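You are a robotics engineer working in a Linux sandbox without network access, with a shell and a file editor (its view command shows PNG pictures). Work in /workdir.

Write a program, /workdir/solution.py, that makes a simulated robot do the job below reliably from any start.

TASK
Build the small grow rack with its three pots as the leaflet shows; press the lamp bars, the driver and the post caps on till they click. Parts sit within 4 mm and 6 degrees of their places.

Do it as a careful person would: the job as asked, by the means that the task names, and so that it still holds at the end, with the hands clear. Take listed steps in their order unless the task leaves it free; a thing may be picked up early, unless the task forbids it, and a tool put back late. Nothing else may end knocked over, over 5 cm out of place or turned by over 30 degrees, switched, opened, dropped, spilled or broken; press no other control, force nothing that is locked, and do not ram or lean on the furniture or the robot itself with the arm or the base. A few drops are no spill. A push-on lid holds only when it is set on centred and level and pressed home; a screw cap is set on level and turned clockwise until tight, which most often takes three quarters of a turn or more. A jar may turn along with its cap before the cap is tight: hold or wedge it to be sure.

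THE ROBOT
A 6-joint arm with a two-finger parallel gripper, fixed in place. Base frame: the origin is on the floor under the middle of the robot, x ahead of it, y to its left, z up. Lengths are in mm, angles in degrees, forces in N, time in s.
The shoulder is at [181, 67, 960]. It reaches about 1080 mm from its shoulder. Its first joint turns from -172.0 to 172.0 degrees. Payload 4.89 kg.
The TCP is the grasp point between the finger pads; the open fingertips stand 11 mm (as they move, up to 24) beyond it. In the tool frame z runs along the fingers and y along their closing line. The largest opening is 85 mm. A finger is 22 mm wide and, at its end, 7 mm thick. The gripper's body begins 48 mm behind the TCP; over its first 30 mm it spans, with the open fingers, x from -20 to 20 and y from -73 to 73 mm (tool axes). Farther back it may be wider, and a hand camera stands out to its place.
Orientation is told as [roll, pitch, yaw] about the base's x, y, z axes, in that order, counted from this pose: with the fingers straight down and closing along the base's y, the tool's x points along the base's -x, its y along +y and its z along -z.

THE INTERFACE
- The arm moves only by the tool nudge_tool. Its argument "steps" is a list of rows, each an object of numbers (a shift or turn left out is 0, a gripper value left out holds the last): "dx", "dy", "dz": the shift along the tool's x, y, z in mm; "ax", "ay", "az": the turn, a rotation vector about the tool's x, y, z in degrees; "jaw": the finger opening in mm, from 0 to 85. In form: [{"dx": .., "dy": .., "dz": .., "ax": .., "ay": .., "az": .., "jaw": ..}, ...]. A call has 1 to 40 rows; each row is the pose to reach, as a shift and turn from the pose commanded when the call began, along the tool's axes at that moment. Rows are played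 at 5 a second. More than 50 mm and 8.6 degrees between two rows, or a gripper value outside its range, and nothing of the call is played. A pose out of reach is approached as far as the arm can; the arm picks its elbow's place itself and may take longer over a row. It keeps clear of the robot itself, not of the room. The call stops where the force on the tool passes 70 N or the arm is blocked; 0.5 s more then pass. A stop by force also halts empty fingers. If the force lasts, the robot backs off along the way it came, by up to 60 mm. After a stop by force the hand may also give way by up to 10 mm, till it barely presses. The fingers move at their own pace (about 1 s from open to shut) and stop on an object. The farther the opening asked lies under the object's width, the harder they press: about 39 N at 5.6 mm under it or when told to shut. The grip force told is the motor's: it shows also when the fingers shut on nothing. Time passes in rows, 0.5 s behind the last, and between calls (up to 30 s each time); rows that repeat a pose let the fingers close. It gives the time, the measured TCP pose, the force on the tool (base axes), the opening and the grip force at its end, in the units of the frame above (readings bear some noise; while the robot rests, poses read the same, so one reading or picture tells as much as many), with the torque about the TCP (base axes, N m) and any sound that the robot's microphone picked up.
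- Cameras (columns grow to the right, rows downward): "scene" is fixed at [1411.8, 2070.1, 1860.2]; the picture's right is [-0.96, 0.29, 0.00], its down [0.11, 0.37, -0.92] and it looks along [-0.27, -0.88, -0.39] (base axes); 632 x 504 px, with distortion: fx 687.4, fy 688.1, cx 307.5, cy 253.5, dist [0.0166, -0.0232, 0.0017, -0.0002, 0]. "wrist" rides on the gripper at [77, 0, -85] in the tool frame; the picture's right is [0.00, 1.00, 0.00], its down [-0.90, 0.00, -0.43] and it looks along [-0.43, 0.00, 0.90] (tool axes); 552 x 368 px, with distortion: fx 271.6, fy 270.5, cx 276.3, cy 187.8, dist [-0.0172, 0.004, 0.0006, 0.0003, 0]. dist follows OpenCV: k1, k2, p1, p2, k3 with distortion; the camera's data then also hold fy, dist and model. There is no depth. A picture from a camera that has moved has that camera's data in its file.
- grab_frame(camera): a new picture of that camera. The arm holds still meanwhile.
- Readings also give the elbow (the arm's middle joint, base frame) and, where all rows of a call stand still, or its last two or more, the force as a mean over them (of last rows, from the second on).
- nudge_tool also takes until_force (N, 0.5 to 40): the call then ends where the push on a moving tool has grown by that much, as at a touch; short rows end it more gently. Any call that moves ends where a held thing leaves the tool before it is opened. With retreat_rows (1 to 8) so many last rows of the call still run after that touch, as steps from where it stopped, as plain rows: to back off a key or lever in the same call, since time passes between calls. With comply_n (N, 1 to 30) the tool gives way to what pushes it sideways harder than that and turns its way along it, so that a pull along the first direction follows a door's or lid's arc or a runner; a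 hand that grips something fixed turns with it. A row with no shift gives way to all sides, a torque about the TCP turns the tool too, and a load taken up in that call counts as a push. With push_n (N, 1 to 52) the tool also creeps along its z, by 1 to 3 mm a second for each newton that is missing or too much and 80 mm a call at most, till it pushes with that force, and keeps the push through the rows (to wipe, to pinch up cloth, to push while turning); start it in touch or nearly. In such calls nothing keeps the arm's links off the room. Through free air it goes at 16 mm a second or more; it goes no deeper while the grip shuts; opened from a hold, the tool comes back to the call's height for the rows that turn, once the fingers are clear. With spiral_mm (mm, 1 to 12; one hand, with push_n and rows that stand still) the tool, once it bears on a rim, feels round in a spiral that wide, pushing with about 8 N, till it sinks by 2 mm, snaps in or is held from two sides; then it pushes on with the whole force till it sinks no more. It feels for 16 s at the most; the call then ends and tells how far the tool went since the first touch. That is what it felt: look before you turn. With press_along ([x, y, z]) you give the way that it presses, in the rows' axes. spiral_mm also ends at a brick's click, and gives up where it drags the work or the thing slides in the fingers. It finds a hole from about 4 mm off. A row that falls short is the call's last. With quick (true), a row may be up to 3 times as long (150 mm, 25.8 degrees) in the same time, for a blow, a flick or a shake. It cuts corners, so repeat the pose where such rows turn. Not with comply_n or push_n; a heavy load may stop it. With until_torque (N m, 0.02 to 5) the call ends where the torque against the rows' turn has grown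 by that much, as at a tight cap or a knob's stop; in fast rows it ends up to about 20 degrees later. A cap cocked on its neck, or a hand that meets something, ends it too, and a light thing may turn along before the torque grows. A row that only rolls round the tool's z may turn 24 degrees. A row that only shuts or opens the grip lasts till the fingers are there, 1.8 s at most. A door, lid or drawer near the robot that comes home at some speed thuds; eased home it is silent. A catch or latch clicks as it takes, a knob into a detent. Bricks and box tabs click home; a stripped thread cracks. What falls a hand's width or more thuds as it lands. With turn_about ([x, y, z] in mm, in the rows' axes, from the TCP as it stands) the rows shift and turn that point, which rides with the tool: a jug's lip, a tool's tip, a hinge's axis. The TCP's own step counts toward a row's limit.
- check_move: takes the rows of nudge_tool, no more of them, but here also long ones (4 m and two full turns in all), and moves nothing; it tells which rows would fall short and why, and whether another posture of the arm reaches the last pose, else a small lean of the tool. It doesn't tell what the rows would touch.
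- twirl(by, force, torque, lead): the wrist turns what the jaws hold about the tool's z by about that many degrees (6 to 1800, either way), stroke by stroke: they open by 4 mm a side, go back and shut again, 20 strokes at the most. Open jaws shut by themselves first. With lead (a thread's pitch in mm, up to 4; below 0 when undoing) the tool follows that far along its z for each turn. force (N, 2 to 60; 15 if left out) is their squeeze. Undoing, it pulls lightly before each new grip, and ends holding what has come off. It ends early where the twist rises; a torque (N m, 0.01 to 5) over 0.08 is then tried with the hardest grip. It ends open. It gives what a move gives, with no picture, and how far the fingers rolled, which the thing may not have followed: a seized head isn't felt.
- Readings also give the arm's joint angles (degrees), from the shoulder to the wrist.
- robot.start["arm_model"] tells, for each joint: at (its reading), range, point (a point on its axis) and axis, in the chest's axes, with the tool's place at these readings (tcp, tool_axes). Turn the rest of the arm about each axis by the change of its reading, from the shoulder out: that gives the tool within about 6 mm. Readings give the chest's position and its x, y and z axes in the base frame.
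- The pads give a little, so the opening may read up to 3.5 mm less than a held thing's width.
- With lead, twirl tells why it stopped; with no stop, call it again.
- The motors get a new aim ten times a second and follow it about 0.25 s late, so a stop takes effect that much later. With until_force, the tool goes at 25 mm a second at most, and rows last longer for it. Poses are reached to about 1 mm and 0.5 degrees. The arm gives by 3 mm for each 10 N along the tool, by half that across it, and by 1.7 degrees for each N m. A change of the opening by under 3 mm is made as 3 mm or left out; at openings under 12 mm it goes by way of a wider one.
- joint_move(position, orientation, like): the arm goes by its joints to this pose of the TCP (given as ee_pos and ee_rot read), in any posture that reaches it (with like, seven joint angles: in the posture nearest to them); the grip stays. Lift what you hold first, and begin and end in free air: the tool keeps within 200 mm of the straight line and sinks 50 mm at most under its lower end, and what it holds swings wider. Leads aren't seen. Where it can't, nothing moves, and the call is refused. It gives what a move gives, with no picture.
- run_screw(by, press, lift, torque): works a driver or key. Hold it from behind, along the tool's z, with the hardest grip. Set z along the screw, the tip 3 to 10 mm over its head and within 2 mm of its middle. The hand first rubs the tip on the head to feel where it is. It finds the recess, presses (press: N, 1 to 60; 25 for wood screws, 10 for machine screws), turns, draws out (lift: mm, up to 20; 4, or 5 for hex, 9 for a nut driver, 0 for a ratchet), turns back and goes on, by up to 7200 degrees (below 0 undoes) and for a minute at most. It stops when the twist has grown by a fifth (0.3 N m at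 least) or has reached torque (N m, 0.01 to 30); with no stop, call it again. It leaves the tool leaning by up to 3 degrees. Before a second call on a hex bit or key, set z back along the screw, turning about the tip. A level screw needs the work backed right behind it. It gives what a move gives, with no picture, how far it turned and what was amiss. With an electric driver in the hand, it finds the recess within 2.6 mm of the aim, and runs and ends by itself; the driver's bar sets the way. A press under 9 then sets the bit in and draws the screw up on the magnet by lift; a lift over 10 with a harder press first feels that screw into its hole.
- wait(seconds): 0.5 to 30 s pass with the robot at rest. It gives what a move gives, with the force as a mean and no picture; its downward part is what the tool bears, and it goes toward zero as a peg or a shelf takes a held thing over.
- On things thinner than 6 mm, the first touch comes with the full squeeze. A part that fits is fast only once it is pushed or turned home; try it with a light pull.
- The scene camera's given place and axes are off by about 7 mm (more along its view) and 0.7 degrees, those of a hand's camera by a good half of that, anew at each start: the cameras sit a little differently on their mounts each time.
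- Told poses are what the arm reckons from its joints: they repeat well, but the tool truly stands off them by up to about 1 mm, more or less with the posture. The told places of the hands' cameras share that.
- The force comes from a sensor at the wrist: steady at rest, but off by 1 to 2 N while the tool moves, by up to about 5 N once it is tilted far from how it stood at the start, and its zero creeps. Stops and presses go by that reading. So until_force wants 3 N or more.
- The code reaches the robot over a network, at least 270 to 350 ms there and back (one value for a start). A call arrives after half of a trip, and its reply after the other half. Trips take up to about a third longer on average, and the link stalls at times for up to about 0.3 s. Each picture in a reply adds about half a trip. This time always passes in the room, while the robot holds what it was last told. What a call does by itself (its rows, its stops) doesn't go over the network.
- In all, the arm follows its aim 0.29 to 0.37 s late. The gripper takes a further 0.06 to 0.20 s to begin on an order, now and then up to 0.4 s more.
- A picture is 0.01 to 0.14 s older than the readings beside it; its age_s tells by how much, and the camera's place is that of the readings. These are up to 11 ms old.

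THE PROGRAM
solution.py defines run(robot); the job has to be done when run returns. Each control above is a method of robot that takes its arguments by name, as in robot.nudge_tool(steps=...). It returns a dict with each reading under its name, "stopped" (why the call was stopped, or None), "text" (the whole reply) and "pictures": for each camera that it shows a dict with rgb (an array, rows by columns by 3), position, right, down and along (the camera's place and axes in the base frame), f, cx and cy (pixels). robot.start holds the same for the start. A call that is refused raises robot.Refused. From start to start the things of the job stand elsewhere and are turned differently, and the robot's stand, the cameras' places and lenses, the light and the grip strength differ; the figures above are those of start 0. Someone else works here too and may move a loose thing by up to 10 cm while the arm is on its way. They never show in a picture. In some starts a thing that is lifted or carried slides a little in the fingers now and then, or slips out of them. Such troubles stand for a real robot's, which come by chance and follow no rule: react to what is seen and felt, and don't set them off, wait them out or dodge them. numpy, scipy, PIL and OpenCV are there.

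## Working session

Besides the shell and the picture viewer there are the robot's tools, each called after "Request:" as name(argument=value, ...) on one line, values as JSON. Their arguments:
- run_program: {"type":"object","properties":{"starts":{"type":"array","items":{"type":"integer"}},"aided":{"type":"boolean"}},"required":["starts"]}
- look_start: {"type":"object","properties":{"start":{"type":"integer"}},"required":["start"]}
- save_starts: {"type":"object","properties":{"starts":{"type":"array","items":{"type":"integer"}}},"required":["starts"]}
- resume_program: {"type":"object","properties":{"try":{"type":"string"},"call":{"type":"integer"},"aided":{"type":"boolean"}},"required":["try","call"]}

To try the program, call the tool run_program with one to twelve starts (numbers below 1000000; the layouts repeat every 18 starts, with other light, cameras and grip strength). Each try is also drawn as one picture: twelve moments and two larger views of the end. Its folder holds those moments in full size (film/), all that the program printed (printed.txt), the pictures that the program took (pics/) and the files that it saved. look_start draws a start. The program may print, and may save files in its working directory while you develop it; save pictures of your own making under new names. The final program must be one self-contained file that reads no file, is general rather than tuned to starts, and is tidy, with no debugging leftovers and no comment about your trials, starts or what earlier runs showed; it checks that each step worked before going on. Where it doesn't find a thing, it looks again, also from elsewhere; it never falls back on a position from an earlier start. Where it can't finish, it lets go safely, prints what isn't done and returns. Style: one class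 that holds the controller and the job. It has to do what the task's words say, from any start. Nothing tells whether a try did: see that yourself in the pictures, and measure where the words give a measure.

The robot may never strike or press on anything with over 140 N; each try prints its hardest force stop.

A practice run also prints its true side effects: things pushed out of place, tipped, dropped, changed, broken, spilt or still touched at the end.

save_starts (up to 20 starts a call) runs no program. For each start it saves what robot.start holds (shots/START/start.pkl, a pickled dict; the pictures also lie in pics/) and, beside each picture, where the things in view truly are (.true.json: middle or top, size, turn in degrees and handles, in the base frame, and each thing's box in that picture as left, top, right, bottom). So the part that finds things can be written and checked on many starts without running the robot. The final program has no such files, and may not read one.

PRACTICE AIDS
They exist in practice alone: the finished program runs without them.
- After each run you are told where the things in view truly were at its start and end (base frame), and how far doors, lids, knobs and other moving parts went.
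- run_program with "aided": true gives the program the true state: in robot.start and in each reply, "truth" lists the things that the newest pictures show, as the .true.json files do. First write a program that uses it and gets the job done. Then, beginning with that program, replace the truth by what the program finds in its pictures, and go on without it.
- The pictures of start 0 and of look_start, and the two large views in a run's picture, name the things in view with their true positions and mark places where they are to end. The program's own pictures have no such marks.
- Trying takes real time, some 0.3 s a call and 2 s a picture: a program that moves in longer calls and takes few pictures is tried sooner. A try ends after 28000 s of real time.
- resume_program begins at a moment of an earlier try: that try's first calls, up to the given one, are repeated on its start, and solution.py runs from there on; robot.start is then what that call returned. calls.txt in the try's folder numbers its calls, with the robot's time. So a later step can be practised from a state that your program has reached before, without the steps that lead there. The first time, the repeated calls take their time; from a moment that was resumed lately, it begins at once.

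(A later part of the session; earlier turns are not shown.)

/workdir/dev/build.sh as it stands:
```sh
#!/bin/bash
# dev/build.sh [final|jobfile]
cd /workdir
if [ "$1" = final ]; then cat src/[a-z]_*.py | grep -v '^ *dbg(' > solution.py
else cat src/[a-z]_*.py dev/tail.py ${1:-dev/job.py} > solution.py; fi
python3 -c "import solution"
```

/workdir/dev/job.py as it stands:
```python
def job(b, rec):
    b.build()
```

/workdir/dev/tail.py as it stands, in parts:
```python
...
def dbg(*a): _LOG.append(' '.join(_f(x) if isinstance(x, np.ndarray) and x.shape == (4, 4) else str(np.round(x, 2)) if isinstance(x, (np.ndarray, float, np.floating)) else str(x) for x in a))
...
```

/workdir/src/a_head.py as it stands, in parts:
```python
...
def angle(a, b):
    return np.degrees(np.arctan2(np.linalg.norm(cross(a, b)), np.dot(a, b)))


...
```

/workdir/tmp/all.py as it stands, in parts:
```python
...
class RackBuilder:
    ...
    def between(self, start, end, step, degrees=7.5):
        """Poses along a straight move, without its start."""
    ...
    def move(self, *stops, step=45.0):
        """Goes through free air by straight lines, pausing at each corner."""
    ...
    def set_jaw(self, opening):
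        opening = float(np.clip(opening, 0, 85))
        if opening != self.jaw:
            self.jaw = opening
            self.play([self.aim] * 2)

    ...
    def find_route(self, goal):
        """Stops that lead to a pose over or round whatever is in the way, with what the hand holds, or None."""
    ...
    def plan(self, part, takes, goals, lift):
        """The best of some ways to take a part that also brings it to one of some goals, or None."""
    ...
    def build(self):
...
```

Request:
run_program(starts=[65,72,83,70,67,68,69,71])

```text
start 65: the program ran to its end; ended at 1318 s after 563 calls; force stops 0; side effects: none; picture: runs/034_start65/film.png
truly, at the start (base frame, mm): drip tray middle [448.0, -652.0, 756.0], turned 111.0 degrees; kale pot middle [622.0, -573.0, 780.0], turned -138.0 degrees; shiso pot middle [495.0, -445.0, 780.0], turned -135.0 degrees; radish pot middle [546.0, -506.0, 780.0], turned -89.0 degrees; chrome post middle [852.0, -95.0, 835.0], turned -135.0 degrees; tapered collar middle [489.0, -349.0, 758.0], turned -77.0 degrees; chrome post middle [898.0, -141.0, 835.0], turned -135.0 degrees; tapered collar middle [582.0, -368.0, 758.0], turned 27.0 degrees; chrome post middle [944.0, -187.0, 835.0], turned -135.0 degrees; tapered collar middle [602.0, -444.0, 758.0], turned -135.0 degrees; chrome post middle [990.0, -233.0, 835.0], turned -135.0 degrees; tapered collar middle [645.0, -486.0, 758.0], turned -135.0 degrees; lamp frame middle [1059.0, -4.0, 760.0], turned -118.0 degrees; lamp bar middle [700.0, -247.0, 763.0], turned -135.0 degrees; lamp bar middle [634.0, -157.0, 748.0], turned 44.0 degrees; clip-on driver middle [693.0, -537.0, 762.0], turned -45.0 degrees
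truly, at the end (base frame, mm): drip tray middle [791.0, -338.0, 782.0], turned -135.0 degrees; kale pot middle [842.0, -285.0, 808.0], turned -135.0 degrees; shiso pot middle [792.0, -338.0, 808.0], turned 136.0 degrees; radish pot middle [740.0, -390.0, 808.0], turned -135.0 degrees; chrome post middle [844.0, -200.0, 841.0], turned -135.0 degrees; tapered collar middle [844.0, -200.0, 902.0], turned -76.0 degrees; chrome post middle [653.0, -391.0, 841.0], turned -135.0 degrees; chrome post middle [931.0, -288.0, 841.0], turned -135.0 degrees; tapered collar middle [653.0, -391.0, 901.0], turned -119.0 degrees; chrome post middle [740.0, -479.0, 841.0], turned -165.0 degrees; lamp frame middle [792.0, -339.0, 906.0], turned 45.0 degrees; lamp bar middle [817.0, -365.0, 920.0], turned -135.0 degrees; lamp bar middle [766.0, -314.0, 920.0], turned -135.0 degrees; clip-on driver middle [792.0, -339.0, 926.0], turned -135.0 degrees; post cap middle [653.0, -391.0, 926.0], turned 80.0 degrees; post cap middle [931.0, -287.0, 926.0], turned -153.0 degrees
Trying again: stopped in row 4: the held thing left the tool.
The rack is built.

start 72: the program ran to its end; ended at 1321 s after 560 calls; force stops 0; side effects: none; picture: runs/034_start72/film.png
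truly, at the start (base frame, mm): drip tray middle [437.0, -655.0, 756.0], turned -125.0 degrees; kale pot middle [622.0, -573.0, 780.0], turned -138.0 degrees; shiso pot middle [495.0, -445.0, 780.0], turned -135.0 degrees; radish pot middle [453.0, -393.0, 780.0], turned -44.0 degrees; chrome post middle [852.0, -95.0, 835.0], turned -135.0 degrees; tapered collar middle [479.0, -337.0, 758.0], turned 85.0 degrees; chrome post middle [898.0, -141.0, 835.0], turned -135.0 degrees; tapered collar middle [560.0, -402.0, 758.0], turned -135.0 degrees; chrome post middle [944.0, -187.0, 835.0], turned -135.0 degrees; tapered collar middle [616.0, -442.0, 758.0], turned 63.0 degrees; chrome post middle [990.0, -233.0, 835.0], turned -135.0 degrees; tapered collar middle [518.0, -508.0, 758.0], turned -110.0 degrees; lamp frame middle [1059.0, -30.0, 760.0], turned 71.0 degrees; lamp bar middle [700.0, -247.0, 763.0], turned -135.0 degrees; lamp bar middle [671.0, -127.0, 754.0], turned 53.0 degrees; clip-on driver middle [693.0, -537.0, 762.0], turned -45.0 degrees
truly, at the end (base frame, mm): drip tray middle [792.0, -338.0, 782.0], turned 45.0 degrees; kale pot middle [844.0, -285.0, 808.0], turned -135.0 degrees; shiso pot middle [792.0, -337.0, 808.0], turned 134.0 degrees; radish pot middle [739.0, -389.0, 808.0], turned -135.0 degrees; chrome post middle [844.0, -200.0, 841.0], turned -134.0 degrees; chrome post middle [652.0, -391.0, 841.0], turned -135.0 degrees; tapered collar middle [653.0, -392.0, 901.0], turned -126.0 degrees; chrome post middle [931.0, -288.0, 841.0], turned -135.0 degrees; chrome post middle [740.0, -479.0, 841.0], turned -164.0 degrees; tapered collar middle [844.0, -200.0, 902.0], turned -111.0 degrees; lamp frame middle [792.0, -340.0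, 906.0], turned 45.0 degrees; lamp bar middle [818.0, -365.0, 920.0], turned 45.0 degrees; lamp bar middle [767.0, -314.0, 920.0], turned -135.0 degrees; clip-on driver middle [792.0, -340.0, 926.0], turned -135.0 degrees; post cap middle [740.0, -479.0, 926.0], turned -105.0 degrees; post cap middle [931.0, -287.0, 926.0], turned 21.0 degrees
Trying again: the collar isn't where it was seen.
The rack is built.

start 83: the program ran to its end; ended at 1290 s after 540 calls; force stops 0; side effects: none; picture: runs/034_start83/film.png
truly, at the start (base frame, mm): drip tray middle [448.0, -652.0, 756.0], turned 111.0 degrees; kale pot middle [622.0, -573.0, 780.0], turned -138.0 degrees; shiso pot middle [495.0, -445.0, 780.0], turned -135.0 degrees; radish pot middle [546.0, -506.0, 780.0], turned -89.0 degrees; chrome post middle [852.0, -95.0, 835.0], turned -135.0 degrees; tapered collar middle [489.0, -349.0, 758.0], turned -77.0 degrees; chrome post middle [898.0, -141.0, 835.0], turned -135.0 degrees; tapered collar middle [582.0, -368.0, 758.0], turned 27.0 degrees; chrome post middle [944.0, -187.0, 835.0], turned -135.0 degrees; tapered collar middle [602.0, -444.0, 758.0], turned -135.0 degrees; chrome post middle [990.0, -233.0, 835.0], turned -135.0 degrees; tapered collar middle [645.0, -486.0, 758.0], turned -135.0 degrees; lamp frame middle [1059.0, -4.0, 760.0], turned -118.0 degrees; lamp bar middle [700.0, -247.0, 763.0], turned -135.0 degrees; lamp bar middle [634.0, -157.0, 748.0], turned 44.0 degrees; clip-on driver middle [693.0, -537.0, 762.0], turned -45.0 degrees
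truly, at the end (base frame, mm): drip tray middle [792.0, -340.0, 782.0], turned -135.0 degrees; kale pot middle [844.0, -289.0, 808.0], turned -135.0 degrees; shiso pot middle [791.0, -340.0, 808.0], turned -45.0 degrees; radish pot middle [739.0, -391.0, 808.0], turned 45.0 degrees; chrome post middle [844.0, -200.0, 841.0], turned -135.0 degrees; tapered collar middle [844.0, -200.0, 901.0], turned -76.0 degrees; chrome post middle [653.0, -391.0, 841.0], turned -135.0 degrees; chrome post middle [931.0, -288.0, 841.0], turned -136.0 degrees; tapered collar middle [652.0, -391.0, 901.0], turned -120.0 degrees; chrome post middle [741.0, -479.0, 841.0], turned -165.0 degrees; lamp frame middle [792.0, -339.0, 906.0], turned -135.0 degrees; lamp bar middle [817.0, -364.0, 920.0], turned 45.0 degrees; lamp bar middle [767.0, -314.0, 920.0], turned 45.0 degrees; clip-on driver middle [792.0, -339.0, 926.0], turned -135.0 degrees; post cap middle [653.0, -391.0, 926.0], turned 78.0 degrees; post cap middle [931.0, -288.0, 926.0], turned 103.0 degrees
The rack is built.

start 70: the program ran to its end; ended at 1250 s after 509 calls; force stops 0; side effects: none; picture: runs/034_start70/film.png
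truly, at the start (base frame, mm): drip tray middle [307.0, -642.0, 757.0], turned -162.0 degrees; kale pot middle [480.0, -542.0, 780.0], turned -136.0 degrees; shiso pot middle [318.0, -410.0, 780.0], turned -135.0 degrees; radish pot middle [382.0, -474.0, 780.0], turned -132.0 degrees; chrome post middle [675.0, -60.0, 835.0], turned -135.0 degrees; tapered collar middle [222.0, -402.0, 758.0], turned -111.0 degrees; chrome post middle [721.0, -106.0, 835.0], turned -135.0 degrees; tapered collar middle [364.0, -330.0, 758.0], turned -3.0 degrees; chrome post middle [767.0, -152.0, 835.0], turned -135.0 degrees; tapered collar middle [426.0, -409.0, 758.0], turned -135.0 degrees; chrome post middle [813.0, -198.0, 835.0], turned -135.0 degrees; tapered collar middle [468.0, -451.0, 758.0], turned -135.0 degrees; lamp frame middle [916.0, -37.0, 760.0], turned -42.0 degrees; lamp bar middle [523.0, -212.0, 763.0], turned -135.0 degrees; lamp bar middle [484.0, -173.0, 763.0], turned -135.0 degrees; clip-on driver middle [537.0, -499.0, 762.0], turned 132.0 degrees
truly, at the end (base frame, mm): drip tray middle [616.0, -305.0, 782.0], turned -135.0 degrees; kale pot middle [668.0, -254.0, 808.0], turned -135.0 degrees; shiso pot middle [615.0, -306.0, 808.0], turned -46.0 degrees; radish pot middle [564.0, -357.0, 808.0], turned -45.0 degrees; chrome post middle [667.0, -165.0, 841.0], turned -135.0 degrees; tapered collar middle [667.0, -165.0, 901.0], turned -110.0 degrees; chrome post middle [476.0, -356.0, 841.0], turned -135.0 degrees; chrome post middle [754.0, -253.0, 841.0], turned -135.0 degrees; tapered collar middle [476.0, -356.0, 901.0], turned -119.0 degrees; chrome post middle [563.0, -443.0, 841.0], turned -135.0 degrees; lamp frame middle [615.0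, -304.0, 906.0], turned -135.0 degrees; lamp bar middle [640.0, -329.0, 920.0], turned 45.0 degrees; lamp bar middle [589.0, -278.0, 920.0], turned 45.0 degrees; clip-on driver middle [615.0, -304.0, 926.0], turned 45.0 degrees; post cap middle [563.0, -443.0, 926.0], turned -111.0 degrees; post cap middle [754.0, -253.0, 926.0], turned 92.0 degrees
The rack is built.

start 67: the program ran to its end; ended at 1231 s after 503 calls; force stops 0; side effects: none; picture: runs/034_start67/film.png
truly, at the start (base frame, mm): drip tray middle [346.0, -580.0, 758.0], turned -45.0 degrees; kale pot middle [481.0, -573.0, 780.0], turned -138.0 degrees; shiso pot middle [353.0, -446.0, 780.0], turned -135.0 degrees; radish pot middle [417.0, -509.0, 780.0], turned -132.0 degrees; chrome post middle [711.0, -96.0, 835.0], turned -135.0 degrees; tapered collar middle [365.0, -342.0, 758.0], turned -124.0 degrees; chrome post middle [757.0, -142.0, 835.0], turned -135.0 degrees; tapered collar middle [464.0, -370.0, 758.0], turned -35.0 degrees; chrome post middle [803.0, -188.0, 835.0], turned -135.0 degrees; tapered collar middle [461.0, -444.0, 758.0], turned -135.0 degrees; chrome post middle [848.0, -234.0, 835.0], turned -135.0 degrees; tapered collar middle [503.0, -487.0, 758.0], turned -135.0 degrees; lamp frame middle [909.0, -52.0, 760.0], turned 148.0 degrees; lamp bar middle [559.0, -248.0, 763.0], turned -135.0 degrees; lamp bar middle [520.0, -209.0, 763.0], turned -135.0 degrees; clip-on driver middle [551.0, -538.0, 762.0], turned -45.0 degrees
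truly, at the end (base frame, mm): drip tray middle [650.0, -340.0, 782.0], turned 45.0 degrees; kale pot middle [702.0, -288.0, 808.0], turned -135.0 degrees; shiso pot middle [649.0, -340.0, 808.0], turned -46.0 degrees; radish pot middle [598.0, -391.0, 808.0], turned -45.0 degrees; chrome post middle [702.0, -200.0, 841.0], turned -135.0 degrees; tapered collar middle [702.0, -200.0, 901.0], turned -127.0 degrees; chrome post middle [511.0, -391.0, 841.0], turned -135.0 degrees; tapered collar middle [511.0, -391.0, 901.0], turned -49.0 degrees; chrome post middle [790.0, -288.0, 841.0], turned -135.0 degrees; chrome post middle [599.0, -479.0, 841.0], turned -129.0 degrees; lamp frame middle [650.0, -339.0, 906.0], turned 45.0 degrees; lamp bar middle [676.0, -365.0, 920.0], turned -135.0 degrees; lamp bar middle [625.0, -314.0, 920.0], turned 45.0 degrees; clip-on driver middle [650.0, -339.0, 926.0], turned -135.0 degrees; post cap middle [599.0, -479.0, 926.0], turned 116.0 degrees; post cap middle [790.0, -288.0, 926.0], turned 42.0 degrees
The rack is built.

start 68: the program ran to its end; ended at 1537 s after 626 calls; force stops 0; side effects: none; picture: runs/034_start68/film.png
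truly, at the start (base frame, mm): drip tray middle [371.0, -638.0, 757.0], turned -114.0 degrees; kale pot middle [516.0, -538.0, 780.0], turned -138.0 degrees; shiso pot middle [378.0, -436.0, 780.0], turned 112.0 degrees; radish pot middle [472.0, -474.0, 780.0], turned -26.0 degrees; chrome post middle [746.0, -60.0, 835.0], turned -135.0 degrees; tapered collar middle [299.0, -384.0, 758.0], turned -15.0 degrees; chrome post middle [792.0, -106.0, 835.0], turned -135.0 degrees; tapered collar middle [454.0, -366.0, 758.0], turned -135.0 degrees; chrome post middle [838.0, -152.0, 835.0], turned -135.0 degrees; tapered collar middle [495.0, -396.0, 758.0], turned 58.0 degrees; chrome post middle [884.0, -198.0, 835.0], turned -135.0 degrees; tapered collar middle [539.0, -451.0, 758.0], turned -135.0 degrees; lamp frame middle [928.0, 62.0, 760.0], turned 51.0 degrees; lamp bar middle [594.0, -212.0, 763.0], turned -135.0 degrees; lamp bar middle [572.0, -182.0, 763.0], turned -135.0 degrees; clip-on driver middle [587.0, -502.0, 762.0], turned -45.0 degrees
truly, at the end (base frame, mm): drip tray middle [684.0, -304.0, 782.0], turned 45.0 degrees; kale pot middle [736.0, -252.0, 808.0], turned -135.0 degrees; shiso pot middle [683.0, -305.0, 808.0], turned 45.0 degrees; radish pot middle [632.0, -356.0, 808.0], turned -135.0 degrees; chrome post middle [737.0, -165.0, 841.0], turned -135.0 degrees; tapered collar middle [737.0, -165.0, 901.0], turned -16.0 degrees; chrome post middle [546.0, -356.0, 841.0], turned -135.0 degrees; chrome post middle [825.0, -253.0, 841.0], turned -135.0 degrees; tapered collar middle [546.0, -356.0, 901.0], turned 122.0 degrees; chrome post middle [634.0, -444.0, 841.0], turned -135.0 degrees; lamp frame middle [686.0, -304.0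, 906.0], turned 45.0 degrees; lamp bar middle [711.0, -329.0, 920.0], turned 45.0 degrees; lamp bar middle [660.0, -278.0, 920.0], turned -135.0 degrees; clip-on driver middle [686.0, -304.0, 926.0], turned -135.0 degrees; post cap middle [547.0, -356.0, 926.0], turned -125.0 degrees; post cap middle [737.0, -165.0, 926.0], turned 171.0 degrees
Trying again: the collar isn't where it was seen.
The rack is built.

start 69: the program ran to its end; ended at 1271 s after 543 calls; force stops 0; side effects: none; picture: runs/034_start69/film.png
truly, at the start (base frame, mm): drip tray middle [330.0, -660.0, 757.0], turned -98.0 degrees; kale pot middle [481.0, -573.0, 780.0], turned -138.0 degrees; shiso pot middle [313.0, -383.0, 780.0], turned 61.0 degrees; radish pot middle [417.0, -509.0, 780.0], turned -132.0 degrees; chrome post middle [711.0, -96.0, 835.0], turned -135.0 degrees; tapered collar middle [363.0, -299.0, 756.0], turned -34.0 degrees; chrome post middle [757.0, -142.0, 835.0], turned -135.0 degrees; tapered collar middle [414.0, -359.0, 758.0], turned 79.0 degrees; chrome post middle [803.0, -188.0, 835.0], turned -135.0 degrees; tapered collar middle [370.0, -434.0, 758.0], turned -9.0 degrees; chrome post middle [848.0, -234.0, 835.0], turned -135.0 degrees; lamp frame middle [882.0, -22.0, 760.0], turned 162.0 degrees; lamp bar middle [546.0, -252.0, 763.0], turned 51.0 degrees; lamp bar middle [520.0, -209.0, 763.0], turned -135.0 degrees; clip-on driver middle [483.0, -459.0, 762.0], turned -76.0 degrees; post cap middle [677.0, -157.0, 756.0], turned 87.0 degrees
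truly, at the end (base frame, mm): drip tray middle [652.0, -339.0, 782.0], turned 45.0 degrees; kale pot middle [703.0, -286.0, 808.0], turned -135.0 degrees; shiso pot middle [652.0, -338.0, 808.0], turned 135.0 degrees; radish pot middle [600.0, -391.0, 808.0], turned -45.0 degrees; chrome post middle [702.0, -200.0, 841.0], turned -135.0 degrees; chrome post middle [511.0, -391.0, 841.0], turned -135.0 degrees; chrome post middle [790.0, -288.0, 841.0], turned -135.0 degrees; tapered collar middle [512.0, -392.0, 901.0], turned -10.0 degrees; chrome post middle [599.0, -479.0, 841.0], turned -135.0 degrees; tapered collar middle [702.0, -200.0, 901.0], turned 177.0 degrees; lamp frame middle [650.0, -340.0, 906.0], turned -135.0 degrees; lamp bar middle [676.0, -365.0, 920.0], turned 45.0 degrees; lamp bar middle [625.0, -314.0, 920.0], turned -135.0 degrees; clip-on driver middle [650.0, -340.0, 926.0], turned -135.0 degrees; post cap middle [790.0, -288.0, 926.0], turned 42.0 degrees; post cap middle [511.0, -392.0, 926.0], turned 116.0 degrees
Trying again: the kale pot isn't where it was seen.
The rack is built.

start 71: the program ran to its end; ended at 1289 s after 520 calls; force stops 0; side effects: none; picture: runs/034_start71/film.png
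truly, at the start (base frame, mm): drip tray middle [344.0, -646.0, 758.0], turned 141.0 degrees; kale pot middle [470.0, -599.0, 780.0], turned 22.0 degrees; shiso pot middle [334.0, -407.0, 780.0], turned -140.0 degrees; radish pot middle [417.0, -509.0, 780.0], turned -132.0 degrees; chrome post middle [711.0, -95.0, 835.0], turned -135.0 degrees; tapered collar middle [376.0, -359.0, 758.0], turned -135.0 degrees; chrome post middle [757.0, -141.0, 835.0], turned -135.0 degrees; tapered collar middle [419.0, -402.0, 758.0], turned -135.0 degrees; chrome post middle [803.0, -187.0, 835.0], turned -135.0 degrees; tapered collar middle [291.0, -489.0, 758.0], turned 77.0 degrees; chrome post middle [849.0, -233.0, 835.0], turned -135.0 degrees; tapered collar middle [503.0, -486.0, 758.0], turned -135.0 degrees; lamp frame middle [859.0, -60.0, 760.0], turned -45.0 degrees; lamp bar middle [559.0, -247.0, 763.0], turned -135.0 degrees; lamp bar middle [448.0, -202.0, 748.0], turned -136.0 degrees; clip-on driver middle [568.0, -561.0, 762.0], turned 20.0 degrees
truly, at the end (base frame, mm): drip tray middle [652.0, -339.0, 782.0], turned -135.0 degrees; kale pot middle [704.0, -288.0, 808.0], turned 45.0 degrees; shiso pot middle [652.0, -339.0, 808.0], turned -45.0 degrees; radish pot middle [600.0, -391.0, 808.0], turned -45.0 degrees; chrome post middle [702.0, -200.0, 841.0], turned -135.0 degrees; chrome post middle [511.0, -391.0, 841.0], turned -135.0 degrees; tapered collar middle [511.0, -391.0, 901.0], turned -134.0 degrees; chrome post middle [790.0, -288.0, 841.0], turned -135.0 degrees; tapered collar middle [702.0, -200.0, 901.0], turned 88.0 degrees; chrome post middle [599.0, -479.0, 841.0], turned -135.0 degrees; lamp frame middle [650.0, -339.0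, 906.0], turned -135.0 degrees; lamp bar middle [676.0, -365.0, 920.0], turned 45.0 degrees; lamp bar middle [625.0, -314.0, 920.0], turned -135.0 degrees; clip-on driver middle [650.0, -339.0, 926.0], turned 45.0 degrees; post cap middle [790.0, -288.0, 926.0], turned -165.0 degrees; post cap middle [511.0, -391.0, 926.0], turned -134.0 degrees
Trying again: the collar has been moved.
The rack is built.
```

```bash
cd /workdir; cat > dev/job_drop.py <<'EOF'
DROP = {'post': 0.3, 'collar': 0.25, 'cap': 0.25, 'bar': 0.4, 'driver': 0.5, 'frame': 0.3, 'tray': 0.3, 'kale pot': 0.3, 'shiso pot': 0.3, 'radish pot': 0.3}
def job(b, rec):
    rng = np.random.default_rng(int(rec.start['pictures']['wrist']['rgb'].sum()) + SALT)
    travel, pick, state = b.travel, b.pick, dict(armed=False, step=None)
    def pick2(part, plan):
        pick(part, plan)
        state['armed'] = state['step'] != len(b.done) and plan.end[2, 3] > 4 and angle(plan.end[:3, 2], Z) < 5 and rng.random() < DROP[part.name]
        if plan.end[2, 3] > 4 and angle(plan.end[:3, 2], Z) < 5: state['step'] = len(b.done)
    def travel2(goal):
        if not (b.held and state['armed']): return travel(goal)
        state['armed'] = False
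        route = b.find_route(goal)
        if route is None: return travel(goal)
        poses, start = [], b.aim
        for stop in route:
            poses += b.between(start, stop, 15); start = stop
        way = np.cumsum(np.linalg.norm(np.diff([b.aim] + poses, axis=0)[:, :3, 3], axis=1))
        k = int(np.searchsorted(way, rng.uniform(10, 110)))
        b.move(*poses[:k + 1][-1:], step=30)
        dbg('DROPPED', b.held.name, b.tool @ b.held.grip)
        b.set_jaw(b.reading['width'] + 12); b.set_jaw(0)
        raise b.Failed(f'drop {b.held.name}')
    b.pick, b.travel = pick2, travel2
    b.build()
SALT = 0
EOF
dev/build.sh dev/job_drop.py
```

```text
(no output)
```

Request:
run_program(starts=[0,1,3,4,8,9,12,13])

```text
start 0: the program ran to its end; ended at 641 s after 269 calls; force stops 0; side effects: none; picture: runs/035_start0/film.png
truly, at the start (base frame, mm): drip tray middle [437.0, -655.0, 756.0], turned -125.0 degrees; kale pot middle [622.0, -573.0, 780.0], turned -138.0 degrees; shiso pot middle [495.0, -445.0, 780.0], turned -135.0 degrees; radish pot middle [453.0, -393.0, 780.0], turned -44.0 degrees; chrome post middle [852.0, -95.0, 835.0], turned -135.0 degrees; tapered collar middle [479.0, -337.0, 758.0], turned 85.0 degrees; chrome post middle [898.0, -141.0, 835.0], turned -135.0 degrees; tapered collar middle [560.0, -402.0, 758.0], turned -135.0 degrees; chrome post middle [944.0, -187.0, 835.0], turned -135.0 degrees; tapered collar middle [616.0, -442.0, 758.0], turned 63.0 degrees; chrome post middle [990.0, -233.0, 835.0], turned -135.0 degrees; tapered collar middle [518.0, -508.0, 758.0], turned -110.0 degrees; lamp frame middle [1059.0, -30.0, 760.0], turned 71.0 degrees; lamp bar middle [700.0, -247.0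, 763.0], turned -135.0 degrees; lamp bar middle [671.0, -127.0, 754.0], turned 53.0 degrees; clip-on driver middle [693.0, -537.0, 762.0], turned -45.0 degrees
truly, at the end (base frame, mm): drip tray middle [792.0, -340.0, 782.0], turned 45.0 degrees; kale pot middle [678.0, -631.0, 771.0], turned -137.0 degrees; shiso pot middle [495.0, -445.0, 780.0], turned -135.0 degrees; radish pot middle [453.0, -393.0, 780.0], turned -44.0 degrees; chrome post middle [852.0, -95.0, 835.0], turned -135.0 degrees; tapered collar middle [479.0, -337.0, 758.0], turned 85.0 degrees; chrome post middle [898.0, -141.0, 835.0], turned -135.0 degrees; tapered collar middle [560.0, -402.0, 758.0], turned -135.0 degrees; chrome post middle [944.0, -187.0, 835.0], turned -135.0 degrees; tapered collar middle [616.0, -442.0, 758.0], turned 63.0 degrees; chrome post middle [990.0, -233.0, 835.0], turned -135.0 degrees; tapered collar middle [518.0, -508.0, 758.0], turned -110.0 degrees; lamp frame middle [1059.0, -30.0, 760.0], turned 71.0 degrees; lamp bar middle [700.0, -247.0, 763.0], turned -135.0 degrees; lamp bar middle [671.0, -127.0, 754.0], turned 53.0 degrees; clip-on driver middle [693.0, -537.0, 762.0], turned -45.0 degrees
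Trying again: drop kale pot.
Trying again: the kale pot can't be taken.
Trying again: the kale pot can't be taken.
Trying again: the kale pot can't be taken.
Trying again: the kale pot can't be taken.
Trying again: the kale pot can't be taken.
Stopped: the kale pot can't be taken. Not done: kale pot, shiso pot, radish pot, post 1, post 2, post 3, post 4, collar 1, collar 2, collar 3, collar 4, frame, bar 1, bar 2, driver, cap 1, cap 2, cap 3, cap 4.

start 1: the program ran to its end; ended at 715 s after 329 calls; force stops 0; side effects: rack pot shiso on the floor; picture: runs/035_start1/film.png
truly, at the start (base frame, mm): drip tray middle [376.0, -544.0, 758.0], turned 93.0 degrees; kale pot middle [516.0, -467.0, 780.0], turned -138.0 degrees; shiso pot middle [378.0, -320.0, 780.0], turned -12.0 degrees; radish pot middle [439.0, -385.0, 780.0], turned 98.0 degrees; chrome post middle [746.0, 11.0, 835.0], turned -135.0 degrees; tapered collar middle [312.0, -388.0, 758.0], turned 126.0 degrees; chrome post middle [792.0, -35.0, 835.0], turned -135.0 degrees; tapered collar middle [290.0, -344.0, 758.0], turned -47.0 degrees; chrome post middle [838.0, -81.0, 835.0], turned -135.0 degrees; tapered collar middle [496.0, -338.0, 758.0], turned -135.0 degrees; chrome post middle [884.0, -127.0, 835.0], turned -135.0 degrees; tapered collar middle [539.0, -380.0, 758.0], turned -135.0 degrees; lamp frame middle [943.0, 129.0, 760.0], turned 171.0 degrees; lamp bar middle [578.0, -144.0, 763.0], turned 42.0 degrees; lamp bar middle [581.0, 10.0, 748.0], turned 49.0 degrees; clip-on driver middle [608.0, -430.0, 762.0], turned -70.0 degrees
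truly, at the end (base frame, mm): drip tray middle [687.0, -234.0, 782.0], turned -135.0 degrees; kale pot middle [739.0, -182.0, 808.0], turned -135.0 degrees; shiso pot middle [-160.0, -756.0, 25.0], turned 31.0 degrees; radish pot middle [439.0, -385.0, 780.0], turned 98.0 degrees; chrome post middle [746.0, 11.0, 835.0], turned -135.0 degrees; tapered collar middle [312.0, -388.0, 758.0], turned 126.0 degrees; chrome post middle [792.0, -35.0, 835.0], turned -135.0 degrees; tapered collar middle [290.0, -344.0, 758.0], turned -47.0 degrees; chrome post middle [838.0, -81.0, 835.0], turned -135.0 degrees; tapered collar middle [496.0, -338.0, 758.0], turned -135.0 degrees; chrome post middle [884.0, -127.0, 835.0], turned -135.0 degrees; tapered collar middle [539.0, -380.0, 758.0], turned -135.0 degrees; lamp frame middle [943.0, 129.0, 760.0], turned 171.0 degrees; lamp bar middle [578.0, -144.0, 763.0], turned 42.0 degrees; lamp bar middle [581.0, 10.0, 748.0], turned 49.0 degrees; clip-on driver middle [608.0, -430.0, 762.0], turned -70.0 degrees
Trying again: drop tray.
Trying again: drop shiso pot.
Trying again: no shiso pot is to be seen.
Trying again: no shiso pot is to be seen.
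Trying again: no shiso pot is to be seen.
Trying again: no shiso pot is to be seen.
Trying again: no shiso pot is to be seen.
Stopped: no shiso pot is to be seen. Not done: shiso pot, radish pot, post 1, post 2, post 3, post 4, collar 1, collar 2, collar 3, collar 4, frame, bar 1, bar 2, driver, cap 1, cap 2, cap 3, cap 4.

start 3: the program ran to its end; ended at 735 s after 327 calls; force stops 0; side effects: rack pot shiso on the floor; picture: runs/035_start3/film.png
truly, at the start (base frame, mm): drip tray middle [363.0, -557.0, 756.0], turned -36.0 degrees; kale pot middle [528.0, -507.0, 780.0], turned 86.0 degrees; shiso pot middle [309.0, -366.0, 780.0], turned 159.0 degrees; radish pot middle [452.0, -385.0, 780.0], turned -137.0 degrees; chrome post middle [746.0, 11.0, 835.0], turned -135.0 degrees; tapered collar middle [412.0, -253.0, 758.0], turned -135.0 degrees; chrome post middle [792.0, -35.0, 835.0], turned -135.0 degrees; tapered collar middle [445.0, -223.0, 758.0], turned 59.0 degrees; chrome post middle [838.0, -81.0, 835.0], turned -135.0 degrees; tapered collar middle [496.0, -338.0, 758.0], turned -135.0 degrees; chrome post middle [884.0, -127.0, 835.0], turned -135.0 degrees; tapered collar middle [385.0, -347.0, 758.0], turned 24.0 degrees; lamp frame middle [940.0, 119.0, 760.0], turned 13.0 degrees; lamp bar middle [594.0, -141.0, 763.0], turned -135.0 degrees; lamp bar middle [555.0, -103.0, 763.0], turned -135.0 degrees; clip-on driver middle [573.0, -421.0, 762.0], turned 30.0 degrees
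truly, at the end (base frame, mm): drip tray middle [687.0, -233.0, 782.0], turned 45.0 degrees; kale pot middle [739.0, -182.0, 808.0], turned 45.0 degrees; radish pot middle [452.0, -385.0, 780.0], turned -137.0 degrees; chrome post middle [746.0, 11.0, 835.0], turned -135.0 degrees; tapered collar middle [412.0, -253.0, 758.0], turned -135.0 degrees; chrome post middle [792.0, -35.0, 835.0], turned -135.0 degrees; tapered collar middle [445.0, -223.0, 758.0], turned 59.0 degrees; chrome post middle [838.0, -81.0, 835.0], turned -135.0 degrees; tapered collar middle [496.0, -338.0, 758.0], turned -135.0 degrees; chrome post middle [884.0, -127.0, 835.0], turned -135.0 degrees; tapered collar middle [385.0, -347.0, 758.0], turned 24.0 degrees; lamp frame middle [940.0, 119.0, 760.0], turned 13.0 degrees; lamp bar middle [594.0, -141.0, 763.0], turned -135.0 degrees; lamp bar middle [555.0, -103.0, 763.0], turned -135.0 degrees; clip-on driver middle [573.0, -421.0, 762.0], turned 30.0 degrees; post cap middle [502.0, -243.0, 756.0], turned 31.0 degrees
Trying again: stopped in row 5: the held thing left the tool.
Trying again: drop shiso pot.
Trying again: no shiso pot is to be seen.
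Trying again: no shiso pot is to be seen.
Trying again: no shiso pot is to be seen.
Trying again: no shiso pot is to be seen.
Trying again: no shiso pot is to be seen.
Stopped: no shiso pot is to be seen. Not done: shiso pot, radish pot, post 1, post 2, post 3, post 4, collar 1, collar 2, collar 3, collar 4, frame, bar 1, bar 2, driver, cap 1, cap 2, cap 3, cap 4.

start 4: the program ran to its end; ended at 1117 s after 461 calls; force stops 0; side effects: none; picture: runs/035_start4/film.png
truly, at the start (base frame, mm): drip tray middle [464.0, -673.0, 758.0], turned 105.0 degrees; kale pot middle [587.0, -608.0, 780.0], turned -138.0 degrees; shiso pot middle [436.0, -470.0, 780.0], turned 40.0 degrees; radish pot middle [538.0, -547.0, 780.0], turned 106.0 degrees; chrome post middle [817.0, -131.0, 835.0], turned -135.0 degrees; tapered collar middle [482.0, -395.0, 758.0], turned -135.0 degrees; chrome post middle [863.0, -177.0, 835.0], turned -135.0 degrees; tapered collar middle [538.0, -433.0, 758.0], turned 55.0 degrees; chrome post middle [909.0, -223.0, 835.0], turned -135.0 degrees; tapered collar middle [567.0, -479.0, 758.0], turned -135.0 degrees; chrome post middle [955.0, -269.0, 835.0], turned -135.0 degrees; tapered collar middle [610.0, -522.0, 758.0], turned -135.0 degrees; lamp frame middle [1022.0, -22.0, 760.0], turned 134.0 degrees; lamp bar middle [665.0, -283.0, 763.0], turned -135.0 degrees; lamp bar middle [626.0, -244.0, 763.0], turned -135.0 degrees; clip-on driver middle [658.0, -573.0, 762.0], turned -45.0 degrees
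truly, at the end (base frame, mm): drip tray middle [758.0, -374.0, 782.0], turned -135.0 degrees; kale pot middle [810.0, -322.0, 808.0], turned -135.0 degrees; shiso pot middle [758.0, -374.0, 808.0], turned 135.0 degrees; radish pot middle [706.0, -426.0, 808.0], turned -135.0 degrees; chrome post middle [896.0, -323.0, 841.0], turned -135.0 degrees; tapered collar middle [482.0, -395.0, 758.0], turned -135.0 degrees; chrome post middle [617.0, -426.0, 841.0], turned -135.0 degrees; tapered collar middle [538.0, -433.0, 758.0], turned 54.0 degrees; chrome post middle [993.0, -325.0, 754.0], turned -110.0 degrees; tapered collar middle [542.0, -459.0, 758.0], turned -169.0 degrees; chrome post middle [705.0, -514.0, 841.0], turned -135.0 degrees; tapered collar middle [610.0, -522.0, 758.0], turned -135.0 degrees; lamp frame middle [1022.0, -22.0, 760.0], turned 134.0 degrees; lamp bar middle [665.0, -283.0, 763.0], turned -135.0 degrees; lamp bar middle [626.0, -244.0, 763.0], turned -135.0 degrees; clip-on driver middle [658.0, -573.0, 762.0], turned -45.0 degrees
Trying again: drop radish pot.
Trying again: drop post.
Trying again: no post is to be seen.
Trying again: no post is to be seen.
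Trying again: the post isn't where it was seen.
Trying again: no post is to be seen.
Trying again: the post can't be taken.
Trying again: the post can't be taken.
Stopped: the post can't be taken. Not done: post 4, collar 1, collar 2, collar 3, collar 4, frame, bar 1, bar 2, driver, cap 1, cap 2, cap 3, cap 4.

start 8: the program ran to its end; ended at 733 s after 317 calls; force stops 0; side effects: rack pot shiso on the floor; picture: runs/035_start8/film.png
truly, at the start (base frame, mm): drip tray middle [363.0, -626.0, 756.0], turned -44.0 degrees; kale pot middle [534.0, -559.0, 780.0], turned 118.0 degrees; shiso pot middle [333.0, -363.0, 780.0], turned -82.0 degrees; radish pot middle [424.0, -436.0, 780.0], turned 33.0 degrees; chrome post middle [746.0, -60.0, 835.0], turned -135.0 degrees; tapered collar middle [412.0, -324.0, 758.0], turned -135.0 degrees; chrome post middle [792.0, -106.0, 835.0], turned -135.0 degrees; tapered collar middle [454.0, -366.0, 758.0], turned -135.0 degrees; chrome post middle [838.0, -152.0, 835.0], turned -135.0 degrees; tapered collar middle [496.0, -409.0, 758.0], turned -135.0 degrees; chrome post middle [884.0, -198.0, 835.0], turned -135.0 degrees; tapered collar middle [539.0, -451.0, 758.0], turned -135.0 degrees; lamp frame middle [889.0, -33.0, 760.0], turned 141.0 degrees; lamp bar middle [594.0, -212.0, 763.0], turned -135.0 degrees; lamp bar middle [555.0, -173.0, 763.0], turned -135.0 degrees; clip-on driver middle [591.0, -485.0, 762.0], turned -155.0 degrees
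truly, at the end (base frame, mm): drip tray middle [686.0, -302.0, 782.0], turned 45.0 degrees; kale pot middle [736.0, -251.0, 808.0], turned 136.0 degrees; shiso pot middle [527.0, -156.0, 32.0], turned 103.0 degrees; radish pot middle [424.0, -436.0, 780.0], turned 33.0 degrees; chrome post middle [746.0, -60.0, 835.0], turned -135.0 degrees; tapered collar middle [412.0, -324.0, 758.0], turned -135.0 degrees; chrome post middle [792.0, -106.0, 835.0], turned -135.0 degrees; tapered collar middle [454.0, -366.0, 758.0], turned -135.0 degrees; chrome post middle [838.0, -152.0, 835.0], turned -135.0 degrees; tapered collar middle [496.0, -409.0, 758.0], turned -135.0 degrees; chrome post middle [884.0, -198.0, 835.0], turned -135.0 degrees; tapered collar middle [539.0, -451.0, 758.0], turned -135.0 degrees; lamp frame middle [889.0, -33.0, 760.0], turned 141.0 degrees; lamp bar middle [594.0, -212.0, 763.0], turned -135.0 degrees; lamp bar middle [555.0, -173.0, 763.0], turned -135.0 degrees; clip-on driver middle [591.0, -485.0, 762.0], turned -155.0 degrees
Trying again: drop shiso pot.
Trying again: no shiso pot is to be seen.
Trying again: no shiso pot is to be seen.
Trying again: no shiso pot is to be seen.
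Trying again: no shiso pot is to be seen.
Trying again: no shiso pot is to be seen.
Stopped: no shiso pot is to be seen. Not done: shiso pot, radish pot, post 1, post 2, post 3, post 4, collar 1, collar 2, collar 3, collar 4, frame, bar 1, bar 2, driver, cap 1, cap 2, cap 3, cap 4.

start 9: the program ran to its end; ended at 1647 s after 702 calls; force stops 0; side effects: none; picture: runs/035_start9/film.png
truly, at the start (base frame, mm): drip tray middle [477.0, -610.0, 758.0], turned -21.0 degrees; kale pot middle [638.0, -581.0, 780.0], turned -63.0 degrees; shiso pot middle [461.0, -397.0, 780.0], turned 23.0 degrees; radish pot middle [557.0, -491.0, 780.0], turned -112.0 degrees; chrome post middle [852.0, -95.0, 835.0], turned -135.0 degrees; tapered collar middle [494.0, -322.0, 758.0], turned -120.0 degrees; chrome post middle [898.0, -141.0, 835.0], turned -135.0 degrees; tapered collar middle [525.0, -366.0, 758.0], turned 92.0 degrees; chrome post middle [944.0, -187.0, 835.0], turned -135.0 degrees; tapered collar middle [602.0, -444.0, 758.0], turned -135.0 degrees; chrome post middle [990.0, -233.0, 835.0], turned -135.0 degrees; tapered collar middle [645.0, -486.0, 758.0], turned -135.0 degrees; lamp frame middle [1010.0, 3.0, 760.0], turned 114.0 degrees; lamp bar middle [700.0, -247.0, 763.0], turned -135.0 degrees; lamp bar middle [630.0, -231.0, 763.0], turned 35.0 degrees; clip-on driver middle [693.0, -537.0, 762.0], turned -45.0 degrees
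truly, at the end (base frame, mm): drip tray middle [792.0, -341.0, 782.0], turned 45.0 degrees; kale pot middle [844.0, -289.0, 808.0], turned 45.0 degrees; shiso pot middle [791.0, -341.0, 808.0], turned 135.0 degrees; radish pot middle [740.0, -392.0, 808.0], turned -45.0 degrees; chrome post middle [844.0, -200.0, 841.0], turned -135.0 degrees; tapered collar middle [844.0, -201.0, 901.0], turned -119.0 degrees; chrome post middle [653.0, -391.0, 841.0], turned -135.0 degrees; chrome post middle [931.0, -288.0, 841.0], turned -135.0 degrees; tapered collar middle [653.0, -391.0, 901.0], turned -120.0 degrees; chrome post middle [740.0, -479.0, 841.0], turned -165.0 degrees; lamp frame middle [792.0, -340.0, 906.0], turned 45.0 degrees; lamp bar middle [817.0, -365.0, 920.0], turned 45.0 degrees; lamp bar middle [767.0, -314.0, 920.0], turned -135.0 degrees; clip-on driver middle [792.0, -340.0, 926.0], turned -135.0 degrees; post cap middle [740.0, -479.0, 926.0], turned -103.0 degrees; post cap middle [931.0, -287.0, 926.0], turned 165.0 degrees
Trying again: drop kale pot.
Trying again: the collar isn't where it was seen.
Trying again: drop bar.
Trying again: drop driver.
Trying again: drop cap.
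Trying again: drop cap.
The rack is built.

start 12: the program ran to its end; ended at 1162 s after 487 calls; force stops 0; side effects: none; picture: runs/035_start12/film.png
truly, at the start (base frame, mm): drip tray middle [382.0, -403.0, 758.0], turned -45.0 degrees; kale pot middle [535.0, -421.0, 780.0], turned 88.0 degrees; shiso pot middle [358.0, -222.0, 780.0], turned -46.0 degrees; radish pot middle [453.0, -332.0, 780.0], turned -132.0 degrees; chrome post middle [746.0, 81.0, 835.0], turned -135.0 degrees; tapered collar middle [390.0, -168.0, 758.0], turned 124.0 degrees; chrome post middle [792.0, 35.0, 835.0], turned -135.0 degrees; tapered collar middle [454.0, -225.0, 758.0], turned -135.0 degrees; chrome post middle [838.0, -11.0, 835.0], turned -135.0 degrees; tapered collar middle [496.0, -267.0, 758.0], turned -135.0 degrees; chrome post middle [884.0, -57.0, 835.0], turned -135.0 degrees; tapered collar middle [539.0, -322.0, 758.0], turned -64.0 degrees; lamp frame middle [906.0, 187.0, 760.0], turned 157.0 degrees; lamp bar middle [594.0, -71.0, 763.0], turned -135.0 degrees; lamp bar middle [555.0, -32.0, 763.0], turned -135.0 degrees; clip-on driver middle [587.0, -361.0, 762.0], turned -45.0 degrees
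truly, at the end (base frame, mm): drip tray middle [686.0, -163.0, 782.0], turned 45.0 degrees; kale pot middle [738.0, -112.0, 808.0], turned 45.0 degrees; shiso pot middle [685.0, -163.0, 808.0], turned 44.0 degrees; radish pot middle [633.0, -214.0, 808.0], turned -46.0 degrees; chrome post middle [546.0, -214.0, 841.0], turned -135.0 degrees; tapered collar middle [390.0, -168.0, 758.0], turned 124.0 degrees; chrome post middle [771.0, 14.0, 835.0], turned -135.0 degrees; tapered collar middle [454.0, -225.0, 758.0], turned -135.0 degrees; chrome post middle [634.0, -302.0, 841.0], turned -135.0 degrees; tapered collar middle [496.0, -267.0, 758.0], turned -135.0 degrees; chrome post middle [842.0, -98.0, 835.0], turned -135.0 degrees; tapered collar middle [539.0, -322.0, 758.0], turned -64.0 degrees; lamp frame middle [906.0, 187.0, 760.0], turned 157.0 degrees; lamp bar middle [594.0, -71.0, 763.0], turned -135.0 degrees; lamp bar middle [555.0, -32.0, 763.0], turned -135.0 degrees; clip-on driver middle [587.0, -361.0, 762.0], turned -45.0 degrees
Trying again: drop post.
Trying again: drop post.
Trying again: the post isn't where it was seen.
Trying again: no post is to be seen.
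Trying again: the fingers met something on their way to the post.
Trying again: the fingers met something on their way to the post.
Trying again: the fingers met something on their way to the post.
Trying again: the fingers missed the post.
Trying again: the fingers missed the post.
Stopped: the fingers missed the post. Not done: post 3, post 4, collar 1, collar 2, collar 3, collar 4, frame, bar 1, bar 2, driver, cap 1, cap 2, cap 3, cap 4.

start 13: the program ran to its end; ended at 1791 s after 769 calls; force stops 0; side effects: none; picture: runs/035_start13/film.png
truly, at the start (base frame, mm): drip tray middle [346.0, -580.0, 758.0], turned -45.0 degrees; kale pot middle [481.0, -573.0, 780.0], turned -138.0 degrees; shiso pot middle [354.0, -445.0, 780.0], turned -135.0 degrees; radish pot middle [417.0, -509.0, 780.0], turned -132.0 degrees; chrome post middle [711.0, -95.0, 835.0], turned -135.0 degrees; tapered collar middle [365.0, -342.0, 758.0], turned -124.0 degrees; chrome post middle [757.0, -141.0, 835.0], turned -135.0 degrees; tapered collar middle [465.0, -370.0, 758.0], turned -34.0 degrees; chrome post middle [803.0, -187.0, 835.0], turned -135.0 degrees; tapered collar middle [461.0, -444.0, 758.0], turned -135.0 degrees; chrome post middle [849.0, -233.0, 835.0], turned -135.0 degrees; tapered collar middle [503.0, -486.0, 758.0], turned -135.0 degrees; lamp frame middle [909.0, -52.0, 760.0], turned 148.0 degrees; lamp bar middle [559.0, -247.0, 763.0], turned -135.0 degrees; lamp bar middle [520.0, -209.0, 763.0], turned -135.0 degrees; clip-on driver middle [552.0, -537.0, 762.0], turned -45.0 degrees
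truly, at the end (base frame, mm): drip tray middle [650.0, -338.0, 782.0], turned 45.0 degrees; kale pot middle [702.0, -286.0, 808.0], turned -45.0 degrees; shiso pot middle [651.0, -339.0, 808.0], turned 136.0 degrees; radish pot middle [599.0, -391.0, 808.0], turned 135.0 degrees; chrome post middle [702.0, -200.0, 841.0], turned -135.0 degrees; tapered collar middle [702.0, -200.0, 901.0], turned -123.0 degrees; chrome post middle [511.0, -391.0, 841.0], turned -135.0 degrees; tapered collar middle [511.0, -391.0, 901.0], turned -26.0 degrees; chrome post middle [790.0, -288.0, 841.0], turned -135.0 degrees; chrome post middle [599.0, -479.0, 841.0], turned -134.0 degrees; lamp frame middle [650.0, -340.0, 906.0], turned 45.0 degrees; lamp bar middle [541.0, -231.0, 763.0], turned -135.0 degrees; lamp bar middle [518.0, -206.0, 763.0], turned -135.0 degrees; clip-on driver middle [553.0, -537.0, 762.0], turned -47.0 degrees; post cap middle [434.0, -342.0, 756.0], turned 114.0 degrees; post cap middle [747.0, -187.0, 756.0], turned -48.0 degrees
Trying again: drop tray.
Trying again: the tray has been moved.
Trying again: drop kale pot.
Trying again: the kale pot won't go into its place.
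Trying again: drop shiso pot.
Trying again: drop post.
Trying again: drop collar.
Trying again: drop bar.
Trying again: the fingers met something on their way to the bar.
Trying again: the fingers met something on their way to the bar.
Trying again: the fingers met something on their way to the bar.
Trying again: the fingers met something on their way to the bar.
Trying again: the fingers met something on their way to the bar.
Stopped: the fingers met something on their way to the bar. Not done: bar 1, bar 2, driver, cap 1, cap 2, cap 3, cap 4.
```

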